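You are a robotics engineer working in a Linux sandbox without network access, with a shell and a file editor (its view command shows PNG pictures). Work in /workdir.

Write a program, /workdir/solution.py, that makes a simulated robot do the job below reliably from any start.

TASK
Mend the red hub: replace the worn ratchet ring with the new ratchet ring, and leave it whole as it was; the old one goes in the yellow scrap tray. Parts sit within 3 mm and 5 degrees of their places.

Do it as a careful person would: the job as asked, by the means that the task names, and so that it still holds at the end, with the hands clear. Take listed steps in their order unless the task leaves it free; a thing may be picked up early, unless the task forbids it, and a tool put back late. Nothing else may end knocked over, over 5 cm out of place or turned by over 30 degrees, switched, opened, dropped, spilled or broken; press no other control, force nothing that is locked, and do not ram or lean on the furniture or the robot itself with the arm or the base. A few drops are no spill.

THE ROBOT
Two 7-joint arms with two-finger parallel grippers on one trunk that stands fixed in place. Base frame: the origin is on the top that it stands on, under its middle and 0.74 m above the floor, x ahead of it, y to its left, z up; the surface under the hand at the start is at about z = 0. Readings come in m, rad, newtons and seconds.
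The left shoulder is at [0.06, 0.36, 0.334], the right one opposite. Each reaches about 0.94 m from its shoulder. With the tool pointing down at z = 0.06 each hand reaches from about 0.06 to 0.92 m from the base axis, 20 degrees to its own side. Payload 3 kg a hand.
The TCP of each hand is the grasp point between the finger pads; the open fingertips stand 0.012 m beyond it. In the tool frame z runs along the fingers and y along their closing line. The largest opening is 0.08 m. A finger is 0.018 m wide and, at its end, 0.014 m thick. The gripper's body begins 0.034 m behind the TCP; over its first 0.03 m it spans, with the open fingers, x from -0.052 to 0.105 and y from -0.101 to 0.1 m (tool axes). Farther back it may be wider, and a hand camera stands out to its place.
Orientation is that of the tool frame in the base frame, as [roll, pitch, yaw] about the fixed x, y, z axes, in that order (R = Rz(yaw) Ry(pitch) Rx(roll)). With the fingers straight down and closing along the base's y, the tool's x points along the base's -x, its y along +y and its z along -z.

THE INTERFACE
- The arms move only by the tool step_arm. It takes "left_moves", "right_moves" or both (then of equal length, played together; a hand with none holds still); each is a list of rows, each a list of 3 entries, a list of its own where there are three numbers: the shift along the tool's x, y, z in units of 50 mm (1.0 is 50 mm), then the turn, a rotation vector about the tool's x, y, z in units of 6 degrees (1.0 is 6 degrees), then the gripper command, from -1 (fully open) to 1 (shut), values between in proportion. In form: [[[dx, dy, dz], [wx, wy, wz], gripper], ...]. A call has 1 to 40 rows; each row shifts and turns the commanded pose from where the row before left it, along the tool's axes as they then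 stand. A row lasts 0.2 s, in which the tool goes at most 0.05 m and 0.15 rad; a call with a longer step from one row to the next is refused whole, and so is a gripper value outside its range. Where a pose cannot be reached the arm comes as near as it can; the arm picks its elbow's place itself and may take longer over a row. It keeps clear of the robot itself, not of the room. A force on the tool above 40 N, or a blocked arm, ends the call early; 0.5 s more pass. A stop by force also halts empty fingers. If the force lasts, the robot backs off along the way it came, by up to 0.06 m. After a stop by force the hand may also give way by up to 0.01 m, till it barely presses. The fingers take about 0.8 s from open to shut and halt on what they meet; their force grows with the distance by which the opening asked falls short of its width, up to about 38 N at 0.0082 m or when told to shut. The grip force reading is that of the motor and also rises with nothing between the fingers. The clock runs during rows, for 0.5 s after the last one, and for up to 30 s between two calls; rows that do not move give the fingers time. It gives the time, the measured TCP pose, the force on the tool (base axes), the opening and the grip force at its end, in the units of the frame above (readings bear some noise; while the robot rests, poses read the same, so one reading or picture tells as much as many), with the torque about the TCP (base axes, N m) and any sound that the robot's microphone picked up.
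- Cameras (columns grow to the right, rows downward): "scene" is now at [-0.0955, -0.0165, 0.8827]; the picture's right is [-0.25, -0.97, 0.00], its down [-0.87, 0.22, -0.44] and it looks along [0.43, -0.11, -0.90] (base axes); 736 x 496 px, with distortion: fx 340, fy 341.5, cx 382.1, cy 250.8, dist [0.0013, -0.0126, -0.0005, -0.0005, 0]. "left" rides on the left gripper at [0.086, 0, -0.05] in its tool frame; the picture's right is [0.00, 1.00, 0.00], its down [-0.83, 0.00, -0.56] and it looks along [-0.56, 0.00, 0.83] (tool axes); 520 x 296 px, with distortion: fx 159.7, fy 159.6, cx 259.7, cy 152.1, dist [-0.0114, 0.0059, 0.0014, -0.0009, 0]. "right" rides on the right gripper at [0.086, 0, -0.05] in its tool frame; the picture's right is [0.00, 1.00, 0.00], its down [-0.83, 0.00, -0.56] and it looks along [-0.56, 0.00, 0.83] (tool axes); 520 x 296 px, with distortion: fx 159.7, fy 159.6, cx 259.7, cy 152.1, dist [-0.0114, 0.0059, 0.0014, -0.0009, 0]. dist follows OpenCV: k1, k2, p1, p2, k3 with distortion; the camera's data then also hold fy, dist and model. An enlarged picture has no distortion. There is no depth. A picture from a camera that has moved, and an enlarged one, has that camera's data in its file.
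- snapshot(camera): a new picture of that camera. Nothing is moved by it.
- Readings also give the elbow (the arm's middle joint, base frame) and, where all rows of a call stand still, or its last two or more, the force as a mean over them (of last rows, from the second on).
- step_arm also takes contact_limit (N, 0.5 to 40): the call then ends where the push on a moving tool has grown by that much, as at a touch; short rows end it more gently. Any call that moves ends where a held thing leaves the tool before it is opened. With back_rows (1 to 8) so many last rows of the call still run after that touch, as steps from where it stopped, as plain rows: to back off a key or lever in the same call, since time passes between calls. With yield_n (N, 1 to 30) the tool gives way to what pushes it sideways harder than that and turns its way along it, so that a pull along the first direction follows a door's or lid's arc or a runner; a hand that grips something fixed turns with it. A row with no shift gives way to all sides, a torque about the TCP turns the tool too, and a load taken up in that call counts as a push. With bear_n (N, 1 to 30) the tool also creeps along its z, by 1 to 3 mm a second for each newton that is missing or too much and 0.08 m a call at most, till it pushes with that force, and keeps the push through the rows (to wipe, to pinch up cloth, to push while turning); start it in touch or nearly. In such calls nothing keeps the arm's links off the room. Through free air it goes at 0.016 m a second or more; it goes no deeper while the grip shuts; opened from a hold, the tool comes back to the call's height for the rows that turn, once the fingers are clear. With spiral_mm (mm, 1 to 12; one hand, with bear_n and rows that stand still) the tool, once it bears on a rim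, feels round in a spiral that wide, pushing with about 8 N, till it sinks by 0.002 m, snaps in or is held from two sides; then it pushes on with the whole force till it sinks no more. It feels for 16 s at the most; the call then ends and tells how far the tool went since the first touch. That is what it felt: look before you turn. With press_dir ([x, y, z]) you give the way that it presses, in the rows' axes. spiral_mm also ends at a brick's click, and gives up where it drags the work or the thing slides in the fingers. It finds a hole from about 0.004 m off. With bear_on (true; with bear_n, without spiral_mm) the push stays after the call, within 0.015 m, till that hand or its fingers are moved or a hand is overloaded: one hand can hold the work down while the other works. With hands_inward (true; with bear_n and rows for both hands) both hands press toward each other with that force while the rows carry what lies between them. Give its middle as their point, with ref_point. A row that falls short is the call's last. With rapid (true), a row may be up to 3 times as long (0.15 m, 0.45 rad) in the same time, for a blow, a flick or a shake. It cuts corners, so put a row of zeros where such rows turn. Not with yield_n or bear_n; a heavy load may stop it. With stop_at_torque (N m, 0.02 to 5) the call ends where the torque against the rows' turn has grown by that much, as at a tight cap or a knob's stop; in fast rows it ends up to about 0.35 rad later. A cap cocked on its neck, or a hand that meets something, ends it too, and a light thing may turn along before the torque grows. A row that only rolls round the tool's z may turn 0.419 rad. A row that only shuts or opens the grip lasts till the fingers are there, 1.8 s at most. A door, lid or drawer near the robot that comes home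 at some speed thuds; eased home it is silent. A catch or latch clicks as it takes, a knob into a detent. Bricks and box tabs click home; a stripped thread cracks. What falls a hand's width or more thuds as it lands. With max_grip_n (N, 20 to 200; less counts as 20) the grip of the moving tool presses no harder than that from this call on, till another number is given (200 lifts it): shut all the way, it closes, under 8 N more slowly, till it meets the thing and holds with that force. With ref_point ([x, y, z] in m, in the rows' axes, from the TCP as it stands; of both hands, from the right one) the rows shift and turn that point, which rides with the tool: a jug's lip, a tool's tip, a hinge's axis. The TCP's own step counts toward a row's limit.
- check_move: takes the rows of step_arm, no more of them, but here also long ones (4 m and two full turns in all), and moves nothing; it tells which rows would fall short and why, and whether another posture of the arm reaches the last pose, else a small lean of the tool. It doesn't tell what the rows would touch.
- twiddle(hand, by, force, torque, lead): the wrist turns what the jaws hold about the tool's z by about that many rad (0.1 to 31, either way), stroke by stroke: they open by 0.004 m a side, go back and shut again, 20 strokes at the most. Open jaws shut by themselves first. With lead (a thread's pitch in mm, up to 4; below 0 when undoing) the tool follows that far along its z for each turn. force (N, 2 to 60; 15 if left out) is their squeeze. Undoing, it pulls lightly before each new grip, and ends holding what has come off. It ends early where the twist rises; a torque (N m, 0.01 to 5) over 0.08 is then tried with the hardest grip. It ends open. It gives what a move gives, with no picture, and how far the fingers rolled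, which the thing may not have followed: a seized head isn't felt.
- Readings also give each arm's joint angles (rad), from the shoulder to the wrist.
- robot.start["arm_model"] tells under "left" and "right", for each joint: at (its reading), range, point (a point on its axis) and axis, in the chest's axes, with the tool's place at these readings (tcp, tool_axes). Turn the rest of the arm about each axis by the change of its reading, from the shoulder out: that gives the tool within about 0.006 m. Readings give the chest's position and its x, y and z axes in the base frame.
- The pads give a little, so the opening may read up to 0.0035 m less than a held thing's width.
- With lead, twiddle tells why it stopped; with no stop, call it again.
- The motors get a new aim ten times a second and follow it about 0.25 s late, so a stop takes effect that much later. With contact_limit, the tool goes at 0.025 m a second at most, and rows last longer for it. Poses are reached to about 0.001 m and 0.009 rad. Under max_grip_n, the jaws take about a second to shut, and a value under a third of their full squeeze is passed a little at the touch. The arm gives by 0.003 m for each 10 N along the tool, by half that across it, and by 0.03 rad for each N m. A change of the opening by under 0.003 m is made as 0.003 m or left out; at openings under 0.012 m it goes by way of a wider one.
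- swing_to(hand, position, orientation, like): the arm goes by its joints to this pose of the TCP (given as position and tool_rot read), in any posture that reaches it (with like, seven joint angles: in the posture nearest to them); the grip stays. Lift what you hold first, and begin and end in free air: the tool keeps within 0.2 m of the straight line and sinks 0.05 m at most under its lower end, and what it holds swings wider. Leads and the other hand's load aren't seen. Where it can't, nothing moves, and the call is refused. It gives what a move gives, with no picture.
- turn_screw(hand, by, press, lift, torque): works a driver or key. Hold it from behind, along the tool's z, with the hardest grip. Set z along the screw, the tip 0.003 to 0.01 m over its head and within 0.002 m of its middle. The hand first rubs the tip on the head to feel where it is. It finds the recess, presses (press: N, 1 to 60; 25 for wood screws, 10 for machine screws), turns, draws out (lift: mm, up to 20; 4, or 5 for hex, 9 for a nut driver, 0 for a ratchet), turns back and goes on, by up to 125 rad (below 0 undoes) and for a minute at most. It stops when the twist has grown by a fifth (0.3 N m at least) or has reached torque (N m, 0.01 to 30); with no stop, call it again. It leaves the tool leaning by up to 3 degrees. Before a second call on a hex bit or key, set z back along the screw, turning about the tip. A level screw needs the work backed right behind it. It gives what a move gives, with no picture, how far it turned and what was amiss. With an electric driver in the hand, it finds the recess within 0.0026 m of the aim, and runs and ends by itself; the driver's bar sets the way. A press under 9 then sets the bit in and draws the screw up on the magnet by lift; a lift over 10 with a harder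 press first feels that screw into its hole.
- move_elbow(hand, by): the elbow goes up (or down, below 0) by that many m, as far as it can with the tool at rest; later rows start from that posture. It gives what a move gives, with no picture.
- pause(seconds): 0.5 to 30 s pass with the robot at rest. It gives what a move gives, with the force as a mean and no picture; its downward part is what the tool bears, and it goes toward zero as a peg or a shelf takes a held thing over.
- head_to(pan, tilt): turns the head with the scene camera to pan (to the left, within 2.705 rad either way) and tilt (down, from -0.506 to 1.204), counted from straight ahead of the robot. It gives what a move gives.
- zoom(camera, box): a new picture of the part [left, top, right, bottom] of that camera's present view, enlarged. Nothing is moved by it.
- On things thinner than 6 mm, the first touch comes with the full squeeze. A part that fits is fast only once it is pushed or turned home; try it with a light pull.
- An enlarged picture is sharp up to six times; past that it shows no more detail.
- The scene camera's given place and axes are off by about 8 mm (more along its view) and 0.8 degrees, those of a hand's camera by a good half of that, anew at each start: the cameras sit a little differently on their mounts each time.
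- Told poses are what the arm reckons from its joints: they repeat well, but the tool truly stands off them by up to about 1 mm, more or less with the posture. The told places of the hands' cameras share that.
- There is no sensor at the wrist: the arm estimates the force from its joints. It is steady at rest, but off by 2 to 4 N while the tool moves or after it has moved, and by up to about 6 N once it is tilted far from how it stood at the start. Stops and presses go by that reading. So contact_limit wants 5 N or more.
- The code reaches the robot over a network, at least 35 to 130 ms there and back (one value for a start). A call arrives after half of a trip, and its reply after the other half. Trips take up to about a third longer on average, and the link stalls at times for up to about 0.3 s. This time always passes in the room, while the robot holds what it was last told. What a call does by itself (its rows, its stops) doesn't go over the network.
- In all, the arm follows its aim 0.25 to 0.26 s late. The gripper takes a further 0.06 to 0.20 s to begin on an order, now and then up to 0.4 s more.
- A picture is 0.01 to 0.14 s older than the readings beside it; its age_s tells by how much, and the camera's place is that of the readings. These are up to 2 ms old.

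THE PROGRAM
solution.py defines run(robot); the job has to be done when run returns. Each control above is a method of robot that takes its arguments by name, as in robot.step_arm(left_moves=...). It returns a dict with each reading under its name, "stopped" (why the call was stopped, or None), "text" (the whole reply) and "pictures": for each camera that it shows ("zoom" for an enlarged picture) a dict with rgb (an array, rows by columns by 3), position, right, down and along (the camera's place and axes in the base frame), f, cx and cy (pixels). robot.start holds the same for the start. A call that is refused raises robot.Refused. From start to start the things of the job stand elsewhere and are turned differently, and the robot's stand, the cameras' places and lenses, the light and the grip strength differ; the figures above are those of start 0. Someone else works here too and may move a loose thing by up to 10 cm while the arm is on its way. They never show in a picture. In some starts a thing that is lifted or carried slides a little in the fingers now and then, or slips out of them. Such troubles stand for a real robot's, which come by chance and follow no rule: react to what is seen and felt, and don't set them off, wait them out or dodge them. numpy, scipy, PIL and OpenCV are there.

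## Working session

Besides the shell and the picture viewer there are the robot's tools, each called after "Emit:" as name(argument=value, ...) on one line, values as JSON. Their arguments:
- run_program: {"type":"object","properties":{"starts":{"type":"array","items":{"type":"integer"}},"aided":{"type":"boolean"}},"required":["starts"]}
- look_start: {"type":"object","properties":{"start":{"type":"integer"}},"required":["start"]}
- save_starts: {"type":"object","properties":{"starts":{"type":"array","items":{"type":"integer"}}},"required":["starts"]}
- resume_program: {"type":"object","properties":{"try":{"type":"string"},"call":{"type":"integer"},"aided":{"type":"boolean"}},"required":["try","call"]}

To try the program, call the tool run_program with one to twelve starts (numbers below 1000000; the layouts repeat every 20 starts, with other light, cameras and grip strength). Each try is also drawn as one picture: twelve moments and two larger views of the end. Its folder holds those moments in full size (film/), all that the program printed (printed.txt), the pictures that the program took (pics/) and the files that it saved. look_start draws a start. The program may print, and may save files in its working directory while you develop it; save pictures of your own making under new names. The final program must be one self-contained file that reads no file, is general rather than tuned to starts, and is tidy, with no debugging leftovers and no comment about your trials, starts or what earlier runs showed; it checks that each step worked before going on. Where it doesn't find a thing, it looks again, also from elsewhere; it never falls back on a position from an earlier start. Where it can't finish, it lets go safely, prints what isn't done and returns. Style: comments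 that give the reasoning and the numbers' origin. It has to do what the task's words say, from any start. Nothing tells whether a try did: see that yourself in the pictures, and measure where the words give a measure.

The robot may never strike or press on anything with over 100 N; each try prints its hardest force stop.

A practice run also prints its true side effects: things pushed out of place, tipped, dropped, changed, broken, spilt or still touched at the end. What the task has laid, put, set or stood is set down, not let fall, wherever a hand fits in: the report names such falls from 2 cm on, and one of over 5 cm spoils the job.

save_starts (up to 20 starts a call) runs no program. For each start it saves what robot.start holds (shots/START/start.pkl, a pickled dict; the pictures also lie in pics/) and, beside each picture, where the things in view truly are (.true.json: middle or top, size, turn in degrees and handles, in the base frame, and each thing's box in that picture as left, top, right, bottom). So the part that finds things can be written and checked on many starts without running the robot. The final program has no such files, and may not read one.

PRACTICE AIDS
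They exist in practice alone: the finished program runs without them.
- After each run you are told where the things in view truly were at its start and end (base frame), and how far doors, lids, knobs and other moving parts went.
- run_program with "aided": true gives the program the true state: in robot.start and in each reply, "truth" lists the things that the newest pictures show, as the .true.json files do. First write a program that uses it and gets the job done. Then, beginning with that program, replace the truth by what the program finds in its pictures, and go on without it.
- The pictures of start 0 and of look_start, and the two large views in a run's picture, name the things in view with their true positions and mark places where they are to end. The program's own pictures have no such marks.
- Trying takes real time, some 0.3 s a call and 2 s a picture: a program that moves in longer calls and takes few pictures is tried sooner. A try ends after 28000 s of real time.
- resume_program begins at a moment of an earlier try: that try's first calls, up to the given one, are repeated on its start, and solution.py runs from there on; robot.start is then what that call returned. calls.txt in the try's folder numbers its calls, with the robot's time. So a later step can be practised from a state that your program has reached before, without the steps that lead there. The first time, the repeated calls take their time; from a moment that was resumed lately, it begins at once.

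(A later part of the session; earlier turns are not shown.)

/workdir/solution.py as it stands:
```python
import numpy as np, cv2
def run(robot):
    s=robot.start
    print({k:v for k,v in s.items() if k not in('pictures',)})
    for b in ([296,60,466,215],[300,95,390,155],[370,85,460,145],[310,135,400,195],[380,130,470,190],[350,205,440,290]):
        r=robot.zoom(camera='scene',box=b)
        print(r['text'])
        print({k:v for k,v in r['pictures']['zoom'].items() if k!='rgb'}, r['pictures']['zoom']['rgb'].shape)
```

View /workdir/runs/002_start0/pics/001_zoom.png

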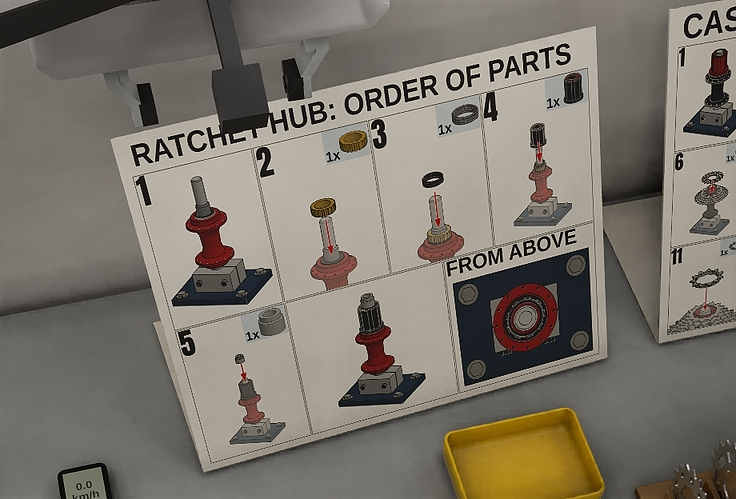

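View /workdir/runs/002_start0/pics/006_zoom.png

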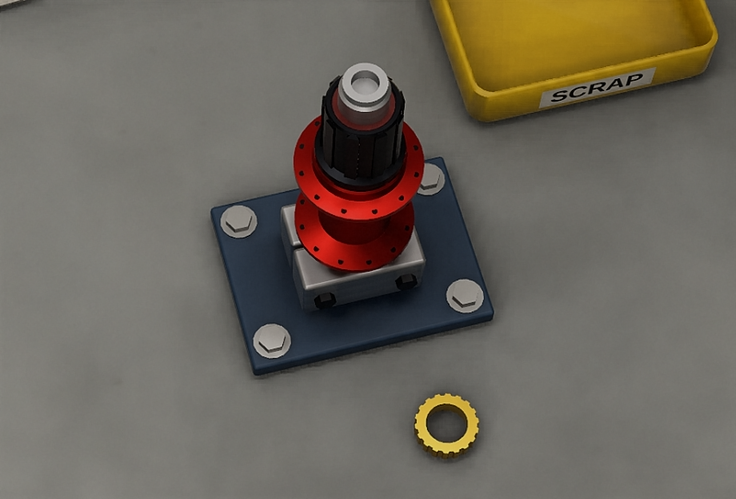

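View /workdir/runs/002_start0/pics/003_zoom.png

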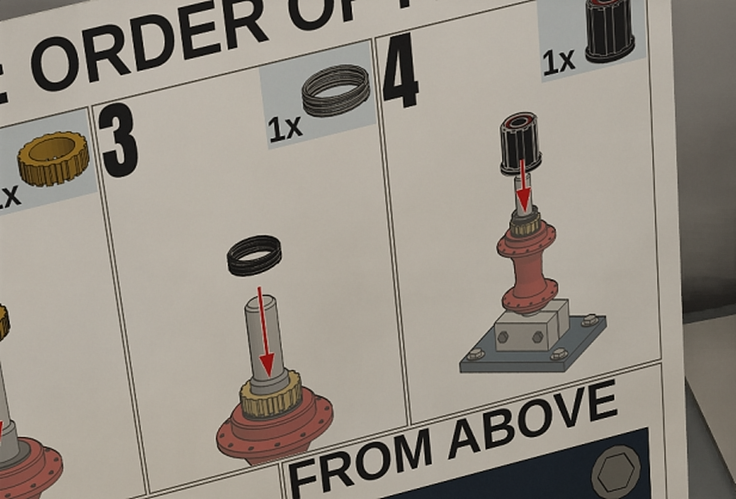

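View /workdir/runs/002_start0/film.png

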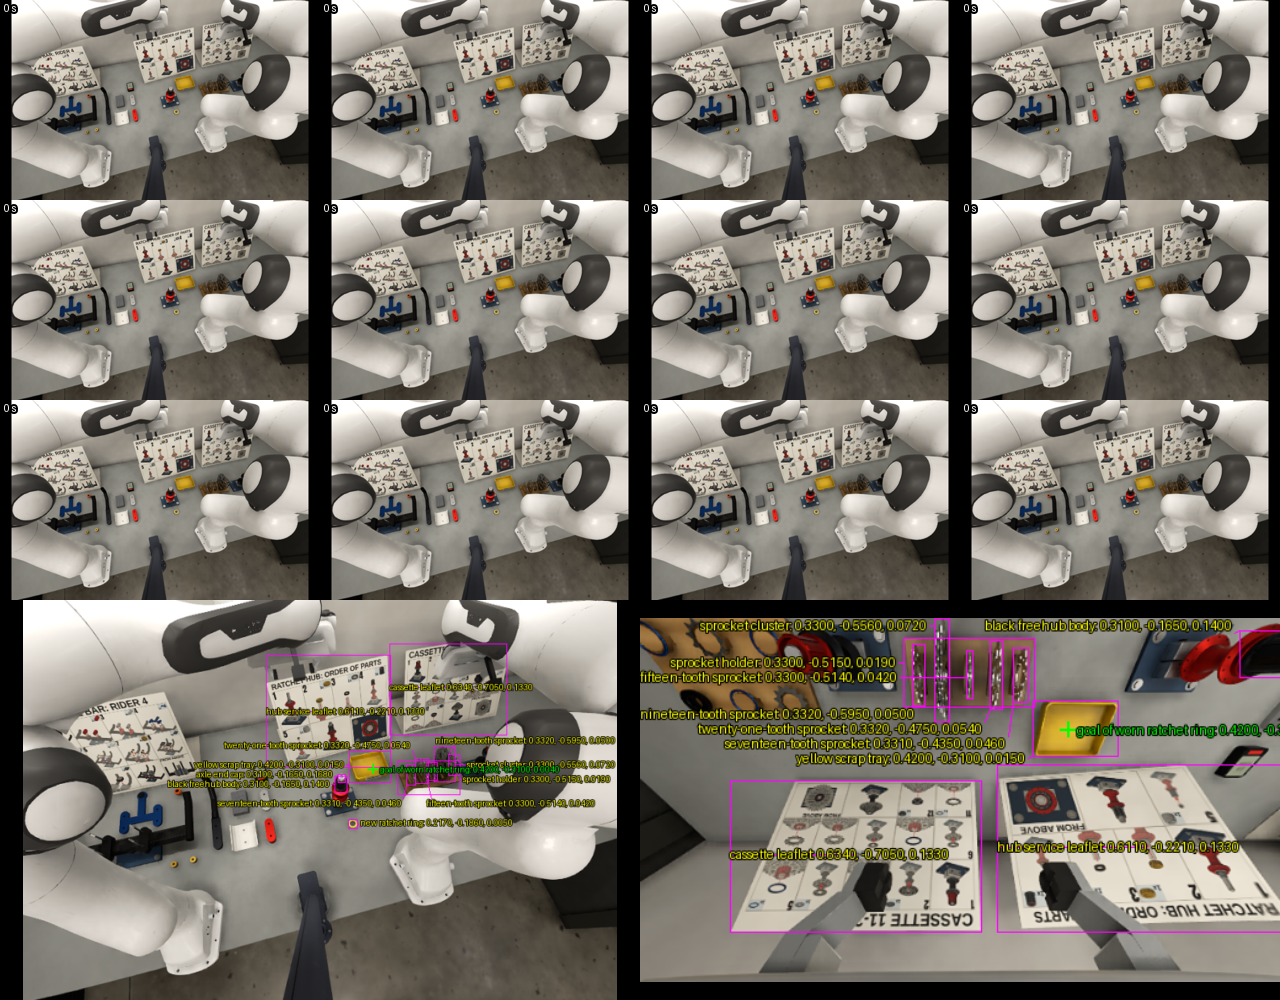

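```bash
cd /workdir; ls shots/0 shots/0/pics; cat > t.py <<'E'
import json,pickle,numpy as np,cv2
ims=[]
for s in range(20):
    st=pickle.load(open(f'shots/{s}/start.pkl','rb'))
    T={}
    for c in('scene','left','right'):
        for t in json.load(open(f'shots/{s}/pics/000_{c}.true.json'))['things']: T[t['name']]=t
    print(s,'L',st['left_position'],st['left_tool_rot'],'R',st['right_position'],st['right_tool_rot'],st['head pan, tilt'],st['pictures']['scene']['position'], st['chest position'])
    for n in T:
        if 'sprocket' in n and 'holder' not in n: continue
        if n=='scrap':continue
        print('    ',n,T[n].get('centre'),T[n]['yaw'],T[n]['size'])
    ims.append(st['pictures']['scene']['rgb'][:,:,::-1])
for k in range(5):
    cv2.imwrite(f'm{k}.png',np.vstack([np.hstack(ims[4*k:4*k+2]),np.hstack(ims[4*k+2:4*k+4])]))
print({k:v for k,v in st['pictures']['scene'].items() if k!='rgb'})
E
python3 t.py
```

```text
shots/0:
pics
start.pkl

shots/0/pics:
000_left.json
000_left.png
000_left.true.json
000_right.json
000_right.png
000_right.true.json
000_scene.json
000_scene.png
000_scene.true.json
0 L [0.4782, -0.0811, 0.4293] [-3.142, 0.0, 3.142] R [0.4103, -0.5285, 0.3651] [3.136, 0.0, 3.133] [-0.25, 1.117] [-0.0955 -0.0165  0.8827] [-0.0001, -0.0001, 0.334]
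     new ratchet ring [0.217, -0.186, 0.005] -24.0 [0.03, 0.03, 0.009]
     black freehub body [0.31, -0.165, 0.14] -90.0 [0.04, 0.04, 0.04]
     axle end cap [0.31, -0.165, 0.168] -90.0 [0.022, 0.022, 0.016]
     sprocket holder [0.33, -0.515, 0.019] -90.0 [0.21, 0.1, 0.038]
     hub service leaflet [0.611, -0.221, 0.133] -85.0 [0.42, 0.193, 0.265]
     cassette leaflet [0.634, -0.705, 0.133] -90.0 [0.42, 0.193, 0.265]
     yellow scrap tray [0.42, -0.31, 0.015] -90.0 [0.13, 0.1, 0.03]
1 L [0.4792, -0.0762, 0.3992] [-3.142, 0.0, 3.141] R [0.3852, -0.4165, 0.381] [3.141, 0.0, -3.141] [-0.525, 0.892] [-0.0886 -0.0413  0.8994] [0.0001, 0.0001, 0.3341]
     new ratchet ring [0.362, -0.123, 0.005] 10.0 [0.03, 0.03, 0.009]
     black freehub body [0.26, -0.215, 0.14] -90.0 [0.04, 0.04, 0.04]
     axle end cap [0.26, -0.215, 0.168] -90.0 [0.022, 0.022, 0.016]
     hub service leaflet [0.564, -0.238, 0.133] -98.0 [0.42, 0.193, 0.265]
     yellow scrap tray [0.37, -0.36, 0.015] -90.0 [0.13, 0.1, 0.03]
     bike computer [0.44, 0.04, 0.009] -90.0 [0.046, 0.068, 0.018]
     sprocket holder [0.28, -0.565, 0.019] -90.0 [0.21, 0.1, 0.038]
     short silver riser [0.33, 0.04, 0.005] -90.0 [0.028, 0.084, 0.01]
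2 L [0.5643, 0.2865, 0.4285] [-3.14, 0.0, -3.142] R [0.5296, -0.1998, 0.4348] [-3.142, 0.0, 3.14] [0.035, 1.051] [-0.0883  0.0026  0.8872] [0.0, 0.0001, 0.3339]
     new ratchet ring [0.433, 0.129, 0.005] -129.0 [0.03, 0.03, 0.009]
     black freehub body [0.31, 0.035, 0.14] -90.0 [0.04, 0.04, 0.04]
     axle end cap [0.31, 0.035, 0.168] -90.0 [0.022, 0.022, 0.016]
     hub service leaflet [0.625, -0.04, 0.133] -91.0 [0.42, 0.193, 0.265]
     bike computer [0.49, 0.29, 0.009] -90.0 [0.046, 0.068, 0.018]
     yellow scrap tray [0.42, -0.11, 0.015] -90.0 [0.13, 0.1, 0.03]
3 L [0.5386, -0.0373, 0.4496] [3.141, 0.0, -3.141] R [0.4011, -0.5071, 0.4416] [-3.142, 0.0, 3.141] [-0.433, 1.091] [-0.0977 -0.0287  0.8844] [-0.0001, 0.0001, 0.3339]
     new ratchet ring [0.218, -0.089, 0.005] -163.0 [0.03, 0.03, 0.009]
     black freehub body [0.31, -0.215, 0.14] -90.0 [0.04, 0.04, 0.04]
     axle end cap [0.31, -0.215, 0.168] -90.0 [0.022, 0.022, 0.016]
     hub service leaflet [0.636, -0.233, 0.133] -91.0 [0.42, 0.193, 0.265]
     sprocket holder [0.33, -0.565, 0.019] -90.0 [0.21, 0.1, 0.038]
     bike computer [0.49, 0.04, 0.009] -90.0 [0.046, 0.068, 0.018]
4 L [0.547, -0.005, 0.3686] [3.141, 0.0, -3.141] R [0.3196, -0.4933, 0.3818] [3.141, 0.0, -3.141] [-0.445, 1.038] [-0.0945 -0.0313  0.8881] [0.0, 0.0001, 0.334]
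     new ratchet ring [0.403, -0.209, 0.005] -114.0 [0.03, 0.03, 0.009]
     black freehub body [0.26, -0.215, 0.14] -90.0 [0.04, 0.04, 0.04]
     axle end cap [0.26, -0.215, 0.168] -90.0 [0.022, 0.022, 0.016]
     hub service leaflet [0.56, -0.235, 0.133] -84.0 [0.42, 0.193, 0.265]
     bike computer [0.44, 0.04, 0.009] -90.0 [0.046, 0.068, 0.018]
     sprocket holder [0.28, -0.565, 0.019] -90.0 [0.21, 0.1, 0.038]
     yellow scrap tray [0.37, -0.36, 0.015] -90.0 [0.13, 0.1, 0.03]
     short silver riser [0.33, 0.04, 0.005] -90.0 [0.028, 0.084, 0.01]
     grey arm pad [0.34, 0.127, 0.011] -90.0 [0.054, 0.088, 0.021]
5 L [0.5357, 0.2268, 0.42] [-3.141, 0.0, -3.141] R [0.4734, -0.1082, 0.415] [-3.141, 0.0, 3.14] [-0.129, 1.035] [-0.0878 -0.0094  0.8883] [-0.0, -0.0, 0.334]
     new ratchet ring [0.168, -0.006, 0.005] 180.0 [0.03, 0.03, 0.009]
     black freehub body [0.26, 0.085, 0.14] -90.0 [0.04, 0.04, 0.04]
     axle end cap [0.26, 0.085, 0.168] -90.0 [0.022, 0.022, 0.016]
     hub service leaflet [0.557, 0.004, 0.133] -83.0 [0.42, 0.193, 0.265]
     yellow scrap tray [0.37, -0.06, 0.015] -90.0 [0.13, 0.1, 0.03]
     bike computer [0.44, 0.34, 0.009] -90.0 [0.046, 0.068, 0.018]
6 L [0.485, -0.0168, 0.451] [-3.142, 0.0, 3.141] R [0.2886, -0.4255, 0.4114] [3.142, 0.0, -3.141] [-0.272, 1.038] [-0.0902 -0.0195  0.8881] [0.0001, 0.0, 0.3342]
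     new ratchet ring [0.161, -0.097, 0.005] -36.0 [0.03, 0.03, 0.009]
     black freehub body [0.31, -0.215, 0.14] -90.0 [0.04, 0.04, 0.04]
     axle end cap [0.31, -0.215, 0.168] -90.0 [0.022, 0.022, 0.016]
     sprocket holder [0.33, -0.565, 0.019] -90.0 [0.21, 0.1, 0.038]
     yellow scrap tray [0.42, -0.36, 0.015] -90.0 [0.13, 0.1, 0.03]
     bike computer [0.49, 0.04, 0.009] -90.0 [0.046, 0.068, 0.018]
7 L [0.4842, 0.184, 0.3673] [-3.141, -0.002, -3.142] R [0.6037, -0.213, 0.4107] [3.142, 0.0, 3.142] [0.452, 1.091] [-0.0983  0.03    0.8844] [0.0002, -0.0001, 0.3341]
     new ratchet ring [0.4, 0.105, 0.005] -89.0 [0.03, 0.03, 0.009]
     black freehub body [0.31, 0.035, 0.14] -90.0 [0.04, 0.04, 0.04]
     axle end cap [0.31, 0.035, 0.168] -90.0 [0.022, 0.022, 0.016]
     hub service leaflet [0.606, -0.044, 0.133] -85.0 [0.42, 0.193, 0.265]
     bike computer [0.49, 0.29, 0.009] -90.0 [0.046, 0.068, 0.018]
     short silver riser [0.38, 0.29, 0.005] -90.0 [0.028, 0.084, 0.01]
     grey arm pad [0.39, 0.377, 0.011] -90.0 [0.054, 0.088, 0.021]
     tall red riser [0.26, 0.29, 0.01] -90.0 [0.028, 0.084, 0.02]
     cassette leaflet [0.634, -0.505, 0.133] -90.0 [0.42, 0.193, 0.265]
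8 L [0.5435, 0.0006, 0.422] [-3.142, 0.0, -3.14] R [0.3563, -0.4541, 0.3566] [3.142, 0.0, -3.142] [-0.576, 1.073] [-0.1014 -0.038   0.8856] [-0.0002, -0.0, 0.334]
     new ratchet ring [0.331, -0.07, 0.005] -160.0 [0.03, 0.03, 0.009]
     black freehub body [0.31, -0.215, 0.14] -90.0 [0.04, 0.04, 0.04]
     axle end cap [0.31, -0.215, 0.168] -90.0 [0.022, 0.022, 0.016]
     sprocket holder [0.33, -0.565, 0.019] -90.0 [0.21, 0.1, 0.038]
     yellow scrap tray [0.42, -0.36, 0.015] -90.0 [0.13, 0.1, 0.03]
     hub service leaflet [0.615, -0.271, 0.133] -85.0 [0.42, 0.193, 0.265]
     bike computer [0.49, 0.04, 0.009] -90.0 [0.046, 0.068, 0.018]
     short silver riser [0.38, 0.04, 0.005] -90.0 [0.028, 0.084, 0.01]
9 L [0.4832, -0.0418, 0.433] [3.14, -0.002, 3.141] R [0.3419, -0.4735, 0.365] [-3.142, 0.0, -3.142] [-0.604, 1.091] [-0.1035 -0.0389  0.8844] [0.0, -0.0, 0.334]
     new ratchet ring [0.2, -0.145, 0.005] 51.0 [0.03, 0.03, 0.009]
     black freehub body [0.31, -0.215, 0.14] -90.0 [0.04, 0.04, 0.04]
     axle end cap [0.31, -0.215, 0.168] -90.0 [0.022, 0.022, 0.016]
     sprocket holder [0.33, -0.565, 0.019] -90.0 [0.21, 0.1, 0.038]
     yellow scrap tray [0.42, -0.36, 0.015] -90.0 [0.13, 0.1, 0.03]
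     hub service leaflet [0.588, -0.293, 0.133] -91.0 [0.42, 0.193, 0.265]
     bike computer [0.49, 0.04, 0.009] -90.0 [0.046, 0.068, 0.018]
     short silver riser [0.38, 0.04, 0.005] -90.0 [0.028, 0.084, 0.01]
10 L [0.4848, -0.0203, 0.3963] [3.141, 0.0, 3.14] R [0.4642, -0.5138, 0.3639] [-3.141, 0.0, -3.141] [-0.438, 1.126] [-0.1004 -0.0279  0.8821] [0.0, -0.0001, 0.334]
     new ratchet ring [0.189, -0.042, 0.005] 88.0 [0.03, 0.03, 0.009]
     black freehub body [0.31, -0.115, 0.14] -90.0 [0.04, 0.04, 0.04]
     axle end cap [0.31, -0.115, 0.168] -90.0 [0.022, 0.022, 0.016]
     cassette leaflet [0.633, -0.655, 0.133] -90.0 [0.42, 0.193, 0.265]
     hub service leaflet [0.633, -0.121, 0.133] -90.0 [0.42, 0.193, 0.265]
     sprocket holder [0.33, -0.465, 0.019] -90.0 [0.21, 0.1, 0.038]
     bike computer [0.49, 0.14, 0.009] -90.0 [0.046, 0.068, 0.018]
     short silver riser [0.38, 0.14, 0.005] -90.0 [0.028, 0.084, 0.01]
     yellow scrap tray [0.42, -0.26, 0.015] -90.0 [0.13, 0.1, 0.03]
11 L [0.6441, 0.1805, 0.4114] [3.141, 0.0, 3.141] R [0.5919, -0.3259, 0.3763] [3.141, 0.0, 3.142] [0.04, 1.11] [-0.0931  0.0027  0.883 ] [-0.0001, -0.0001, 0.3341]
     new ratchet ring [0.26, -0.046, 0.005] -178.0 [0.03, 0.03, 0.009]
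     black freehub body [0.31, 0.035, 0.14] -90.0 [0.04, 0.04, 0.04]
     axle end cap [0.31, 0.035, 0.168] -90.0 [0.022, 0.022, 0.016]
     cassette leaflet [0.634, -0.505, 0.133] -90.0 [0.42, 0.193, 0.265]
     hub service leaflet [0.626, -0.059, 0.133] -89.0 [0.42, 0.193, 0.265]
     bike computer [0.49, 0.29, 0.009] -90.0 [0.046, 0.068, 0.018]
12 L [0.6319, 0.0261, 0.3983] [3.141, 0.0, 3.141] R [0.386, -0.4055, 0.4114] [-3.142, 0.0, 3.142] [-0.059, 1.066] [-0.0898 -0.0042  0.886 ] [0.0001, -0.0001, 0.334]
     new ratchet ring [0.352, -0.008, 0.005] 110.0 [0.03, 0.03, 0.009]
     black freehub body [0.31, -0.115, 0.14] -90.0 [0.04, 0.04, 0.04]
     axle end cap [0.31, -0.115, 0.168] -90.0 [0.022, 0.022, 0.016]
     hub service leaflet [0.587, -0.17, 0.133] -90.0 [0.42, 0.193, 0.265]
     sprocket holder [0.33, -0.465, 0.019] -90.0 [0.21, 0.1, 0.038]
     bike computer [0.49, 0.14, 0.009] -90.0 [0.046, 0.068, 0.018]
     yellow scrap tray [0.42, -0.26, 0.015] -90.0 [0.13, 0.1, 0.03]
13 L [0.4078, -0.0481, 0.4614] [3.141, 0.0, 3.141] R [0.3041, -0.4722, 0.457] [-3.141, 0.0, -3.141] [-0.628, 1.065] [-0.1028 -0.0415  0.8862] [-0.0, 0.0002, 0.334]
     new ratchet ring [0.21, -0.234, 0.005] -153.0 [0.03, 0.03, 0.009]
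     black freehub body [0.31, -0.215, 0.14] -90.0 [0.04, 0.04, 0.04]
     axle end cap [0.31, -0.215, 0.168] -90.0 [0.022, 0.022, 0.016]
14 L [0.5757, -0.0047, 0.4236] [3.141, 0.0, 3.142] R [0.4504, -0.4202, 0.4611] [3.142, 0.0, -3.142] [-0.141, 1.063] [-0.09   -0.01    0.8864] [-0.0001, -0.0002, 0.334]
     new ratchet ring [0.374, -0.043, 0.005] 1.0 [0.03, 0.03, 0.009]
     black freehub body [0.31, -0.115, 0.14] -90.0 [0.04, 0.04, 0.04]
     axle end cap [0.31, -0.115, 0.168] -90.0 [0.022, 0.022, 0.016]
     hub service leaflet [0.635, -0.131, 0.133] -89.0 [0.42, 0.193, 0.265]
     bike computer [0.49, 0.14, 0.009] -90.0 [0.046, 0.068, 0.018]
15 L [0.485, -0.0097, 0.4296] [-3.142, 0.0, 3.141] R [0.3878, -0.5479, 0.4411] [-3.142, 0.0, 3.141] [-0.665, 1.035] [-0.1026 -0.0449  0.8884] [0.0001, 0.0001, 0.3339]
     new ratchet ring [0.222, -0.273, 0.005] 162.0 [0.03, 0.03, 0.009]
     black freehub body [0.31, -0.265, 0.14] -90.0 [0.04, 0.04, 0.04]
     axle end cap [0.31, -0.265, 0.168] -90.0 [0.022, 0.022, 0.016]
     bike computer [0.49, -0.01, 0.009] -90.0 [0.046, 0.068, 0.018]
     grey arm pad [0.39, 0.077, 0.011] -90.0 [0.054, 0.088, 0.021]
     short silver riser [0.38, -0.01, 0.005] -90.0 [0.028, 0.084, 0.01]
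     sprocket holder [0.33, -0.615, 0.019] -90.0 [0.21, 0.1, 0.038]
16 L [0.4779, -0.0856, 0.3748] [-3.14, 0.0, -3.138] R [0.3999, -0.4166, 0.3761] [3.142, 0.0, 3.141] [-0.593, 1.112] [-0.1045 -0.0374  0.883 ] [-0.0, 0.0001, 0.3341]
     new ratchet ring [0.19, -0.135, 0.005] -43.0 [0.03, 0.03, 0.009]
     black freehub body [0.31, -0.165, 0.14] -90.0 [0.04, 0.04, 0.04]
     axle end cap [0.31, -0.165, 0.168] -90.0 [0.022, 0.022, 0.016]
     hub service leaflet [0.609, -0.199, 0.133] -88.0 [0.42, 0.193, 0.265]
     yellow scrap tray [0.42, -0.31, 0.015] -90.0 [0.13, 0.1, 0.03]
     sprocket holder [0.33, -0.515, 0.019] -90.0 [0.21, 0.1, 0.038]
     bike computer [0.49, 0.09, 0.009] -90.0 [0.046, 0.068, 0.018]
     short silver riser [0.38, 0.09, 0.005] -90.0 [0.028, 0.084, 0.01]
17 L [0.555, -0.0407, 0.4479] [3.142, 0.0, -3.142] R [0.3588, -0.3815, 0.3725] [3.141, 0.0, 3.138] [-0.944, 1.019] [-0.1166 -0.0599  0.8895] [0.0001, -0.0, 0.3341]
     new ratchet ring [0.205, -0.152, 0.005] 124.0 [0.03, 0.03, 0.009]
     black freehub body [0.31, -0.265, 0.14] -90.0 [0.04, 0.04, 0.04]
     axle end cap [0.31, -0.265, 0.168] -90.0 [0.022, 0.022, 0.016]
     yellow scrap tray [0.42, -0.41, 0.015] -90.0 [0.13, 0.1, 0.03]
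     hub service leaflet [0.618, -0.316, 0.133] -91.0 [0.42, 0.193, 0.265]
     sprocket holder [0.33, -0.615, 0.019] -90.0 [0.21, 0.1, 0.038]
     bike computer [0.49, -0.01, 0.009] -90.0 [0.046, 0.068, 0.018]
18 L [0.5933, 0.3355, 0.389] [-3.141, 0.0, 3.142] R [0.5123, -0.2059, 0.3756] [-3.141, 0.0, 3.141] [-0.024, 1.164] [-0.0974 -0.0015  0.8795] [0.0, 0.0, 0.3341]
     new ratchet ring [0.142, 0.15, 0.005] 126.0 [0.03, 0.03, 0.009]
     black freehub body [0.31, 0.035, 0.14] -90.0 [0.04, 0.04, 0.04]
     axle end cap [0.31, 0.035, 0.168] -90.0 [0.022, 0.022, 0.016]
     hub service leaflet [0.604, -0.002, 0.133] -94.0 [0.42, 0.193, 0.265]
     yellow scrap tray [0.42, -0.11, 0.015] -90.0 [0.13, 0.1, 0.03]
     bike computer [0.49, 0.29, 0.009] -90.0 [0.046, 0.068, 0.018]
     sprocket holder [0.33, -0.315, 0.019] -90.0 [0.21, 0.1, 0.038]
     grey arm pad [0.39, 0.377, 0.011] -90.0 [0.054, 0.088, 0.021]
     cassette leaflet [0.634, -0.505, 0.133] -90.0 [0.42, 0.193, 0.265]
     short silver riser [0.38, 0.29, 0.005] -90.0 [0.028, 0.084, 0.01]
19 L [0.6057, 0.238, 0.4013] [-3.141, 0.0, 3.139] R [0.5074, -0.2924, 0.4495] [3.14, 0.002, -3.138] [-0.375, 0.995] [-0.0895 -0.0277  0.8913] [0.0001, -0.0001, 0.334]
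     new ratchet ring [0.264, 0.143, 0.005] -145.0 [0.03, 0.03, 0.009]
     black freehub body [0.26, -0.015, 0.14] -90.0 [0.04, 0.04, 0.04]
     axle end cap [0.26, -0.015, 0.168] -90.0 [0.022, 0.022, 0.016]
     hub service leaflet [0.574, -0.018, 0.133] -89.0 [0.42, 0.193, 0.265]
     bike computer [0.44, 0.24, 0.009] -90.0 [0.046, 0.068, 0.018]
{'position': array([-0.0895, -0.0277,  0.8913]), 'right': array([-0.3663, -0.9305,  0.    ]), 'down': array([-0.7803,  0.3071, -0.5448]), 'along': array([ 0.5069, -0.1995, -0.8386]), 'f': 322.3, 'cx': 382.1, 'cy': 250.8, 'fy': 323.8, 'dist': array([ 0.0013, -0.0126, -0.0005, -0.0005,  0.    ]), 'model': 'radial', 'age_s': 0.024}
```

View /workdir/m0.png

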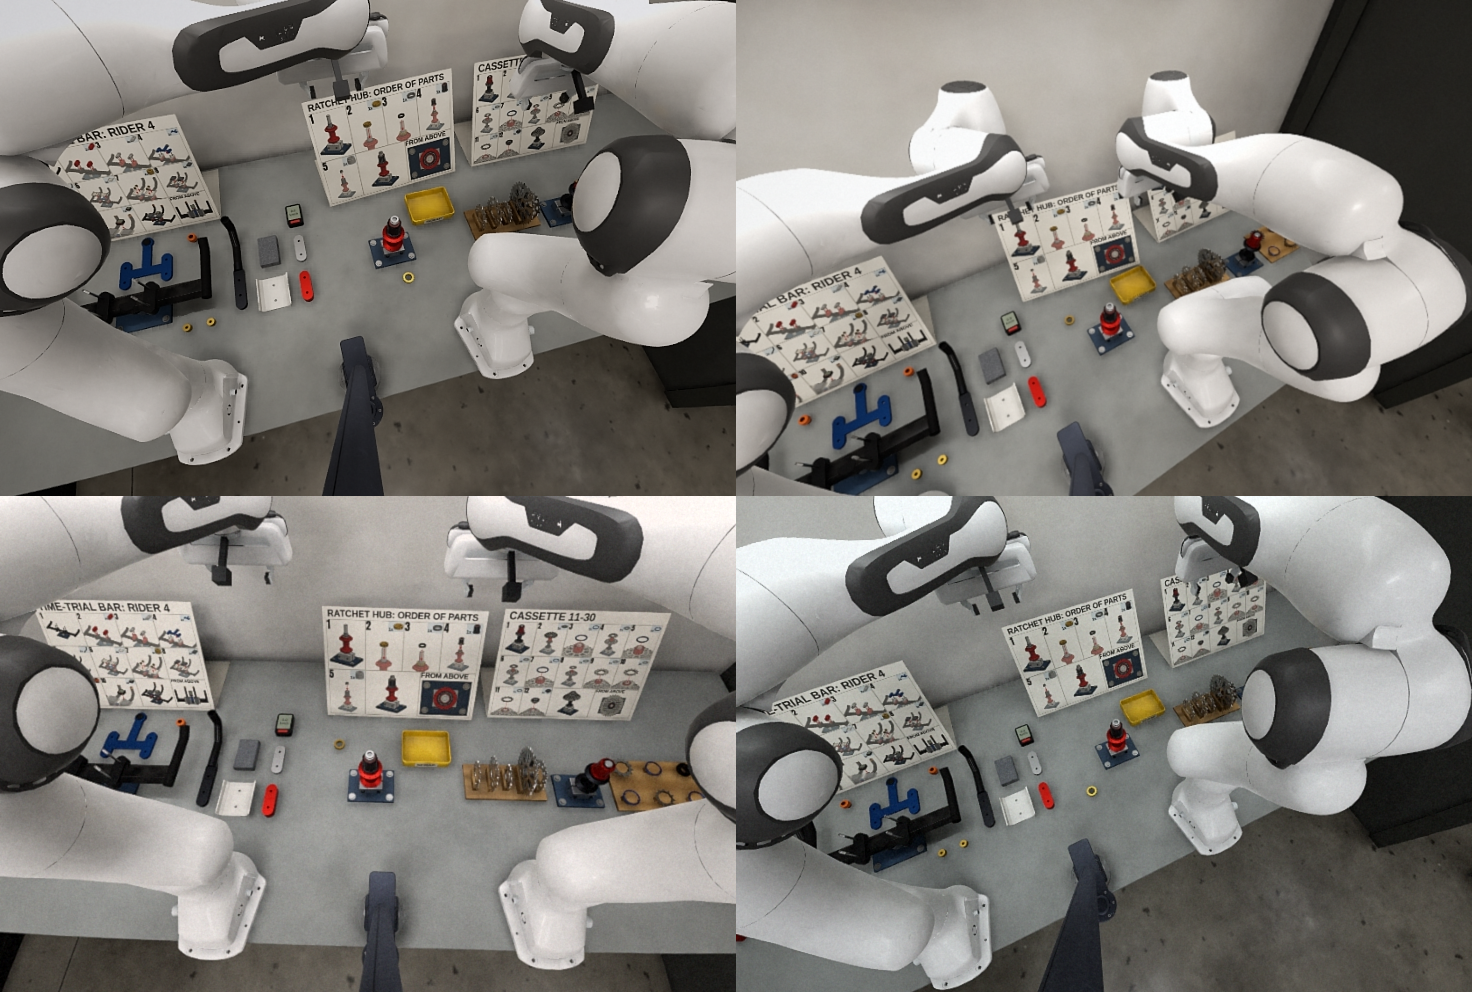

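View /workdir/m1.png

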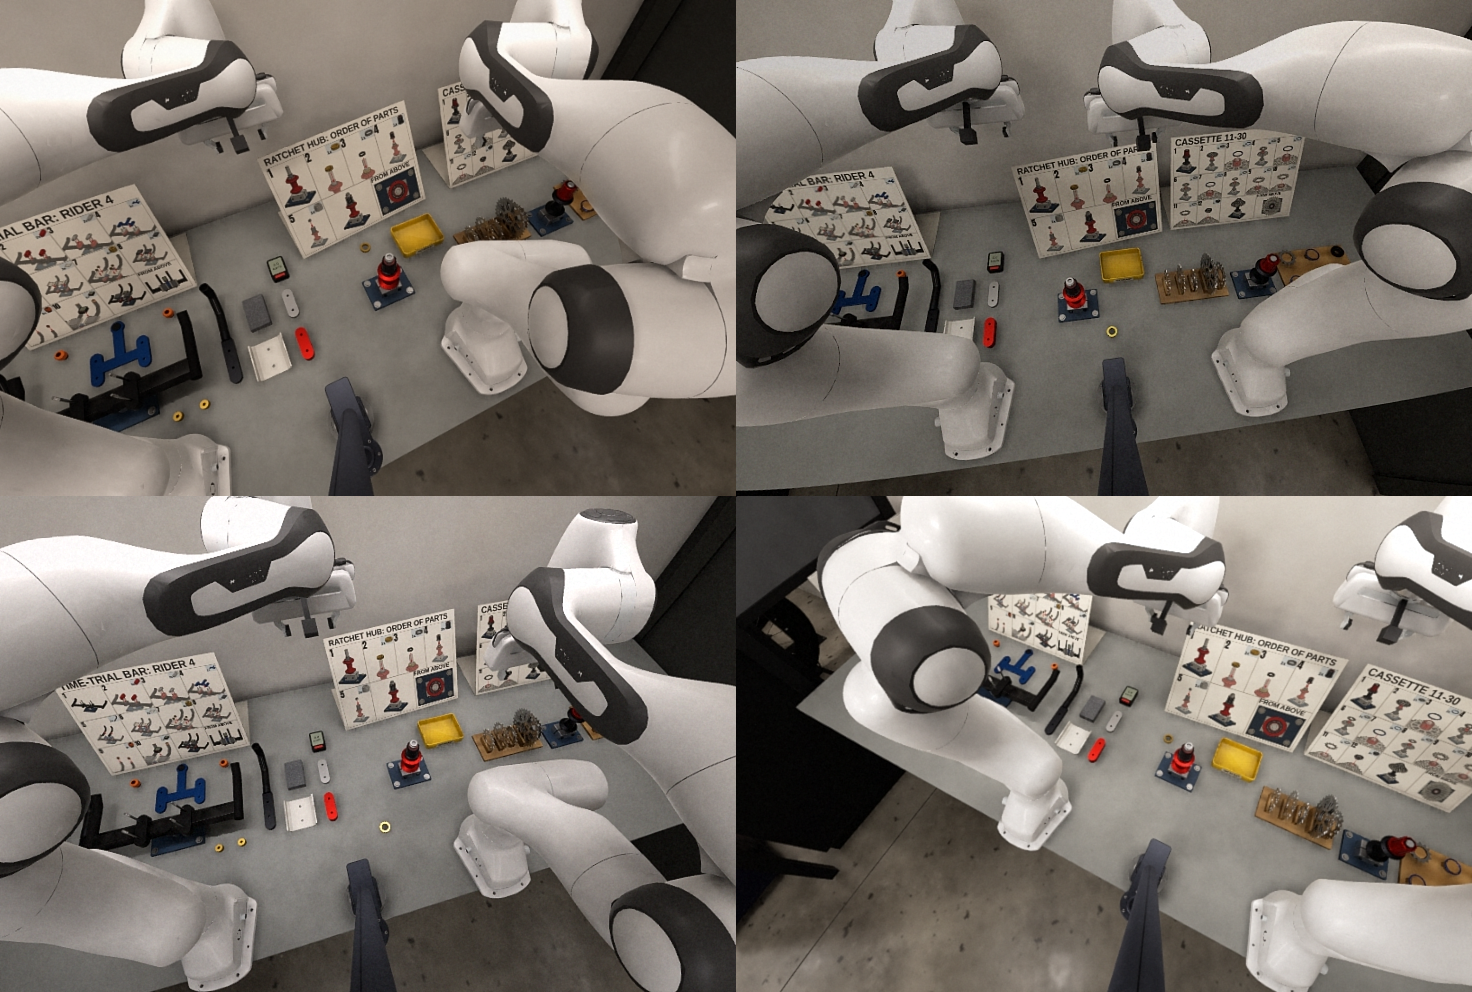

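View /workdir/m3.png

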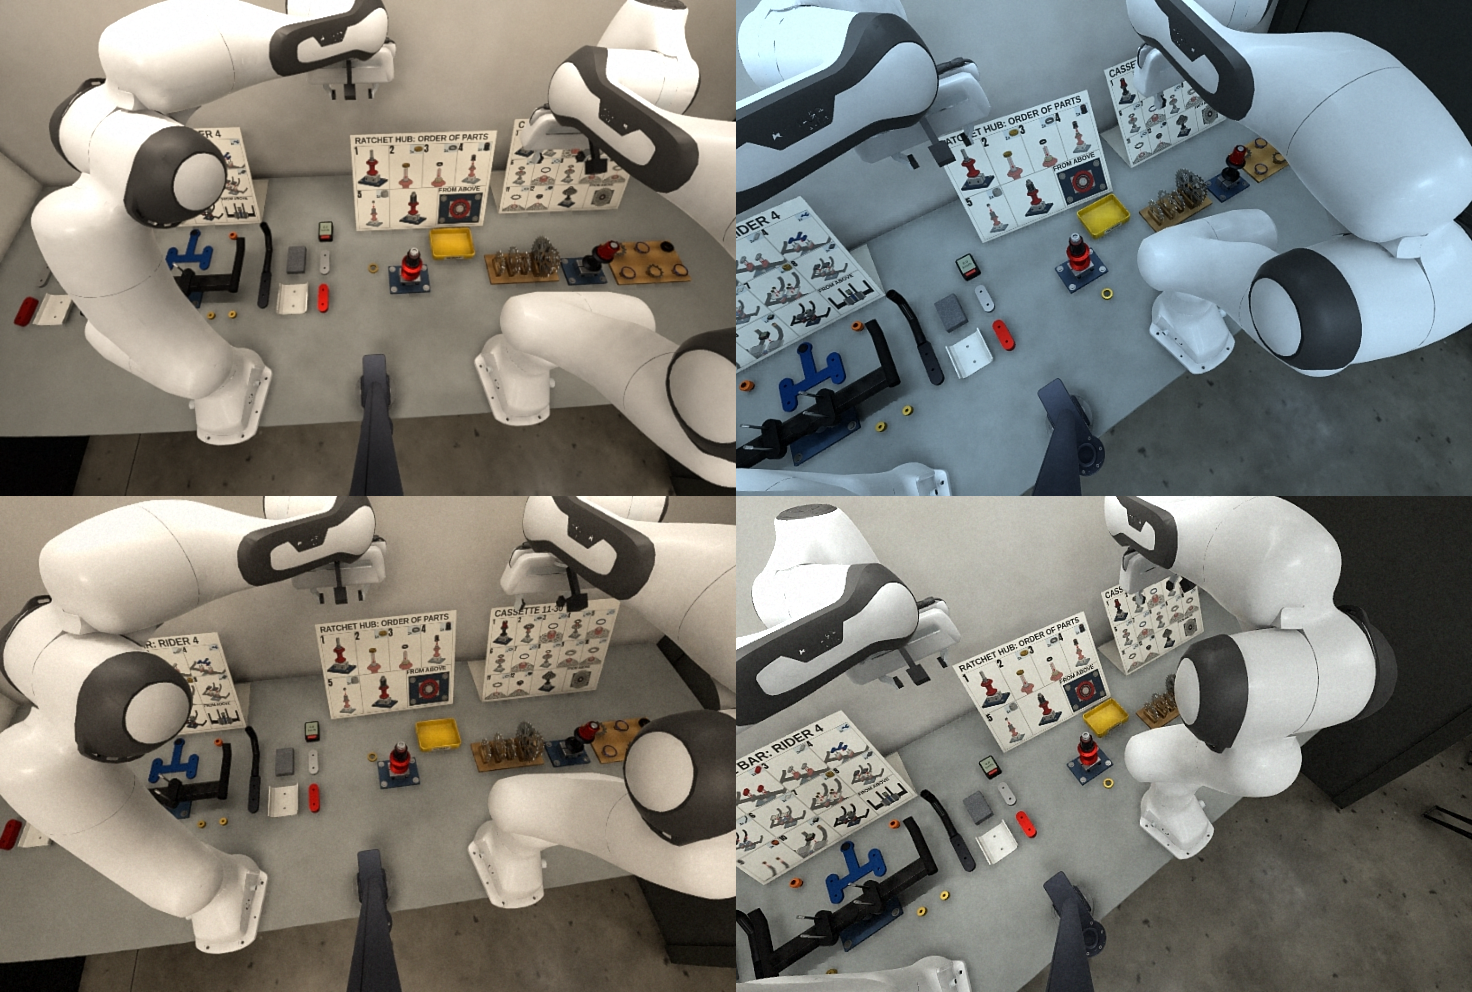

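```bash
cd /workdir; mkdir -p dev; cat > dev/lib0.py <<'E'
import numpy as np, cv2, pickle
from scipy.spatial.transform import Rotation as Rot
np.set_printoptions(precision=4,suppress=True,linewidth=160)
def down(yaw=0.0,tilt=0.0):
    return Rot.from_euler('z',yaw).as_matrix()@np.diag([-1.,1,-1])@Rot.from_euler('y',tilt).as_matrix()
class Arm:
    def __init__(s,robot,side,shared):
        s.r=robot;s.side=side;s.sh=shared;s.g=-1+2*(1-min(s.get('opening'),.08)/.08)
    def get(s,k): return s.sh['last'][s.side+'_'+k]
    @property
    def p(s): return np.array(s.get('position'))
    @property
    def R(s): return Rot.from_euler('xyz',s.get('tool_rot')).as_matrix()
    def rows(s,p,R=None,step=.04,turn=.14,g=None):
        p0,R0=s.p,s.R
        if R is None:R=R0
        if g is not None:s.g=g
        w=Rot.from_matrix(R0.T@R).as_rotvec(); d=np.array(p)-p0
        n=int(max(1,np.ceil(np.linalg.norm(d)/step),np.ceil(np.linalg.norm(w)/turn)))
        out=[]
        for i in range(n):
            Ri=R0@Rot.from_rotvec(w*i/n).as_matrix()
            out.append([(Ri.T@d/n/.05).tolist(),(w/n/np.radians(6)).tolist(),float(s.g)])
        return out
    def call(s,rows,tag='',**k):
        r=s.r.step_arm(**{s.side+'_moves':rows},**k); s.sh['last']=r
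        print(tag,'t',r['time'],s.side,s.p,np.array(s.get('tool_rot')),'F',s.get('force'),'op',s.get('opening'),s.get('grip_force'),'stop',r['stopped'])
        return r
    def go(s,p,R=None,step=.04,turn=.14,g=None,tag='go',hold=0,**k):
        rows=s.rows(p,R,step,turn,g)+[[[0,0,0],[0,0,0],float(s.g)]]*hold
        while len(rows)>40:
            s.call(rows[:40],tag,**k); rows=rows[40:]
        r=s.call(rows,tag,**k)
        print('     err mm',(s.p-p)*1000)
        return r
    def grip(s,w,tag='grip',**k):
        s.g=float(np.clip(1-2*w/.08,-1,1))
        return s.call([[[0,0,0],[0,0,0],s.g]],tag,**k)
def project(pic,P):
    d=np.asarray(P)-pic['position']; z=d@pic['along']
    return np.stack([pic['cx']+pic['f']*(d@pic['right'])/z,pic['cy']+pic.get('fy',pic['f'])*(d@pic['down'])/z],-1)
def campic(a):
    R=a.R; c=a.sh['cam'][a.side]
    return dict(c,position=a.p+R@[.086,0,-.05],right=R@[0,1,0],down=R@[-.827,0,-.5623],along=R@[-.5623,0,.827])
def zoom_at(a,P,mag=4):
    u=project(campic(a),P); w,h=520/mag,296/mag
    l=np.clip(u[0]-w/2,0,520-w);t=np.clip(u[1]-h/2,0,296-h)
    r=a.r.zoom(camera=a.side,box=[float(l),float(t),float(l+w),float(t+h)])
    return r['pictures']['zoom']
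def setup(robot):
    sh={'last':robot.start,'cam':{k:dict(f=159.7,cx=259.7,cy=152.1) for k in('left','right')}}
    for k in sh['cam']:
        if k in robot.start.get('pictures',{}): sh['cam'][k]={q:robot.start['pictures'][k][q] for q in('f','cx','cy')}
    return Arm(robot,'left',sh),Arm(robot,'right',sh)
def truth(r):
    return {t['name']:t for t in r.get('truth',[])}
E
cat > dev/e1.py <<'E'
def run(robot):
    L,Rr=setup(robot)
    T=truth(robot.start); hub=np.array(T['axle end cap']['centre'])
    r=L.go([.35,.3,.42]); print(r['text'], r['pictures'].keys())
    a=Rr
    a.go([hub[0],hub[1],.30],down(0))
    zoom_at(a,hub-[0,0,.03],3)
    a.go([hub[0],hub[1],.21],down(0))
    robot.snapshot(camera='right')
    zoom_at(a,hub-[0,0,.03],3)
    zoom_at(a,hub,6)
    a.go([hub[0],hub[1],.168],down(0),step=.02)
    zoom_at(a,hub-[0,0,.01],2)
    r=a.grip(0); print(r['text'])
    r=robot.pause(seconds=1); print(r['text'])
    zoom_at(a,hub-[0,0,.01],3)
    for i in range(8):
        r=a.go(a.p+[0,0,.003],down(0),step=.003,hold=3)
    print(r['text'])
    a.go([hub[0],hub[1],.22],down(0),step=.02)
    zoom_at(a,a.p-[0,0,.03],2)
    print(truth(robot.snapshot(camera='scene')))
E
cat dev/lib0.py dev/e1.py > solution.py
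```

```text
(no output)
```

Emit:
run_program(starts=[0], aided=true)

```text
start 0: the program ran to its end; ended at 25 s after 23 calls; force stops 0; side effects: hs freehub is still touched; picture: runs/003_start0/film.png
truly, at the start (base frame, m): new ratchet ring middle [0.217, -0.186, 0.005], turned -24.0 degrees; black freehub body middle [0.31, -0.165, 0.14], turned -90.0 degrees; axle end cap middle [0.31, -0.165, 0.168], turned -90.0 degrees; scrap top [0.42, -0.31, 0.004], turned -90.0 degrees; sprocket cluster middle [0.33, -0.556, 0.072], turned 90.0 degrees; twenty-one-tooth sprocket middle [0.332, -0.475, 0.054], turned 180.0 degrees; nineteen-tooth sprocket middle [0.332, -0.595, 0.05], turned 180.0 degrees; fifteen-tooth sprocket middle [0.33, -0.514, 0.042], turned -90.0 degrees; seventeen-tooth sprocket middle [0.331, -0.435, 0.046], turned 180.0 degrees; sprocket holder middle [0.33, -0.515, 0.019], turned -90.0 degrees; hub service leaflet middle [0.611, -0.221, 0.133], turned -85.0 degrees; cassette leaflet middle [0.634, -0.705, 0.133], turned -90.0 degrees; yellow scrap tray middle [0.42, -0.31, 0.015], turned -90.0 degrees
truly, at the end (base frame, m): new ratchet ring middle [0.217, -0.186, 0.005], turned -24.0 degrees; ratchet spring middle [0.31, -0.165, 0.132], turned -90.0 degrees; black freehub body middle [0.31, -0.165, 0.191], turned -90.0 degrees; axle end cap middle [0.309, -0.165, 0.219], turned -90.0 degrees; worn ratchet ring middle [0.31, -0.165, 0.124], turned -90.0 degrees; scrap top [0.42, -0.31, 0.004], turned -90.0 degrees; yellow scrap tray middle [0.42, -0.31, 0.015], turned -90.0 degrees; seventeen-tooth sprocket middle [0.331, -0.435, 0.046], turned 180.0 degrees; hub service leaflet middle [0.611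, -0.221, 0.133], turned -85.0 degrees; tall red riser middle [0.26, 0.09, 0.01], turned -90.0 degrees; short silver riser middle [0.38, 0.09, 0.005], turned -90.0 degrees; twenty-one-tooth sprocket middle [0.332, -0.475, 0.054], turned 180.0 degrees; bike computer middle [0.49, 0.09, 0.009], turned -90.0 degrees; fifteen-tooth sprocket middle [0.33, -0.514, 0.042], turned -90.0 degrees; bar extension middle [0.364, 0.265, 0.042], turned -90.0 degrees; white arm cup middle [0.265, 0.177, 0.01], turned -90.0 degrees
4.0, 'tilt': 0, 'foot_top_z': [0.0, 0.009]}, 'ratchet spring': {'name': 'ratchet spring', 'centre': [0.31, -0.165, 0.132], 'size': [0.026, 0.026, 0.007], 'yaw': -90.0, 'tilt': 0, 'foot_top_z': [0.129, 0.136]}, 'black freehub body': {'name': 'black freehub body', 'centre': [0.31, -0.165, 0.191], 'size': [0.04, 0.04, 0.04], 'yaw': -90.0, 'tilt': 1, 'foot_top_z': [0.171, 0.212]}, 'axle end cap': {'name': 'axle end cap', 'centre': [0.309, -0.165, 0.219], 'size': [0.022, 0.022, 0.016], 'yaw': -90.0, 'tilt': 1, 'foot_top_z': [0.211, 0.228]}, 'worn ratchet ring': {'name': 'worn ratchet ring', 'centre': [0.31, -0.165, 0.124], 'size': [0.03, 0.03, 0.009], 'yaw': -90.0, 'tilt': 0, 'foot_top_z': [0.12, 0.129]}, 'scrap': {'name': 'scrap', 'top': [0.42, -0.31, 0.004], 'size': [0.124, 0.094], 'yaw': -90.0}, 'yellow scrap tray': {'name': 'yellow scrap tray', 'centre': [0.42, -0.31, 0.015], 'size': [0.13, 0.1, 0.03], 'yaw': -90.0, 'tilt': 0, 'foot_top_z': [0.0, 0.03]}, 'seventeen-tooth sprocket': {'name': 'seventeen-tooth sprocket', 'centre': [0.331, -0.435, 0.046], 'size': [0.072, 0.07, 0.002], 'yaw': 180.0, 'tilt': 90, 'foot_top_z': [0.009, 0.083]}, 'hub service leaflet': {'name': 'hub service leaflet', 'centre': [0.611, -0.221, 0.133], 'size': [0.42, 0.193, 0.265], 'yaw':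 -85.0, 'tilt': 0, 'foot_top_z': [0.0, 0.265]}, 'tall red riser': {'name': 'tall red riser', 'centre': [0.26, 0.09, 0.01], 'size': [0.028, 0.084, 0.02], 'yaw': -90.0, 'tilt': 0, 'foot_top_z': [0.0, 0.02]}, 'short silver riser': {'name': 'short silver riser', 'centre': [0.38, 0.09, 0.005], 'size': [0.028, 0.084, 0.01], 'yaw': -90.0, 'tilt': 0, 'foot_top_z': [0.0, 0.01]}, 'twenty-one-tooth sprocket': {'name': 'twenty-one-tooth sprocket', 'centre': [0.332, -0.475, 0.054], 'size': [0.088, 0.086, 0.002], 'yaw': 180.0, 'tilt': 90, 'foot_top_z': [0.008, 0.1]}, 'bike computer': {'name': 'bike computer', 'centre': [0.49, 0.09, 0.009], 'size': [0.046, 0.068, 0.018], 'yaw': -90.0, 'tilt': 0, 'foot_top_z': [0.0, 0.018]}, 'fifteen-tooth sprocket': {'name': 'fifteen-tooth sprocket', 'centre': [0.33, -0.514, 0.042], 'size': [0.063, 0.063, 0.004], 'yaw': -90.0, 'tilt': 89, 'foot_top_z': [0.01, 0.074]}, 'bar extension': {'name': 'bar extension', 'centre': [0.364, 0.265, 0.042], 'size': [0.028, 0.247, 0.092], 'yaw': -90.0, 'tilt': 0, 'foot_top_z': [-0.004, 0.088]}, 'white arm cup': {'name': 'white arm cup', 'centre': [0.265, 0.177, 0.01], 'size': [0.084, 0.09, 0.02], 'yaw': -90.0, 'tilt': 0, 'foot_top_z': [0.0, 0.02]}}
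```

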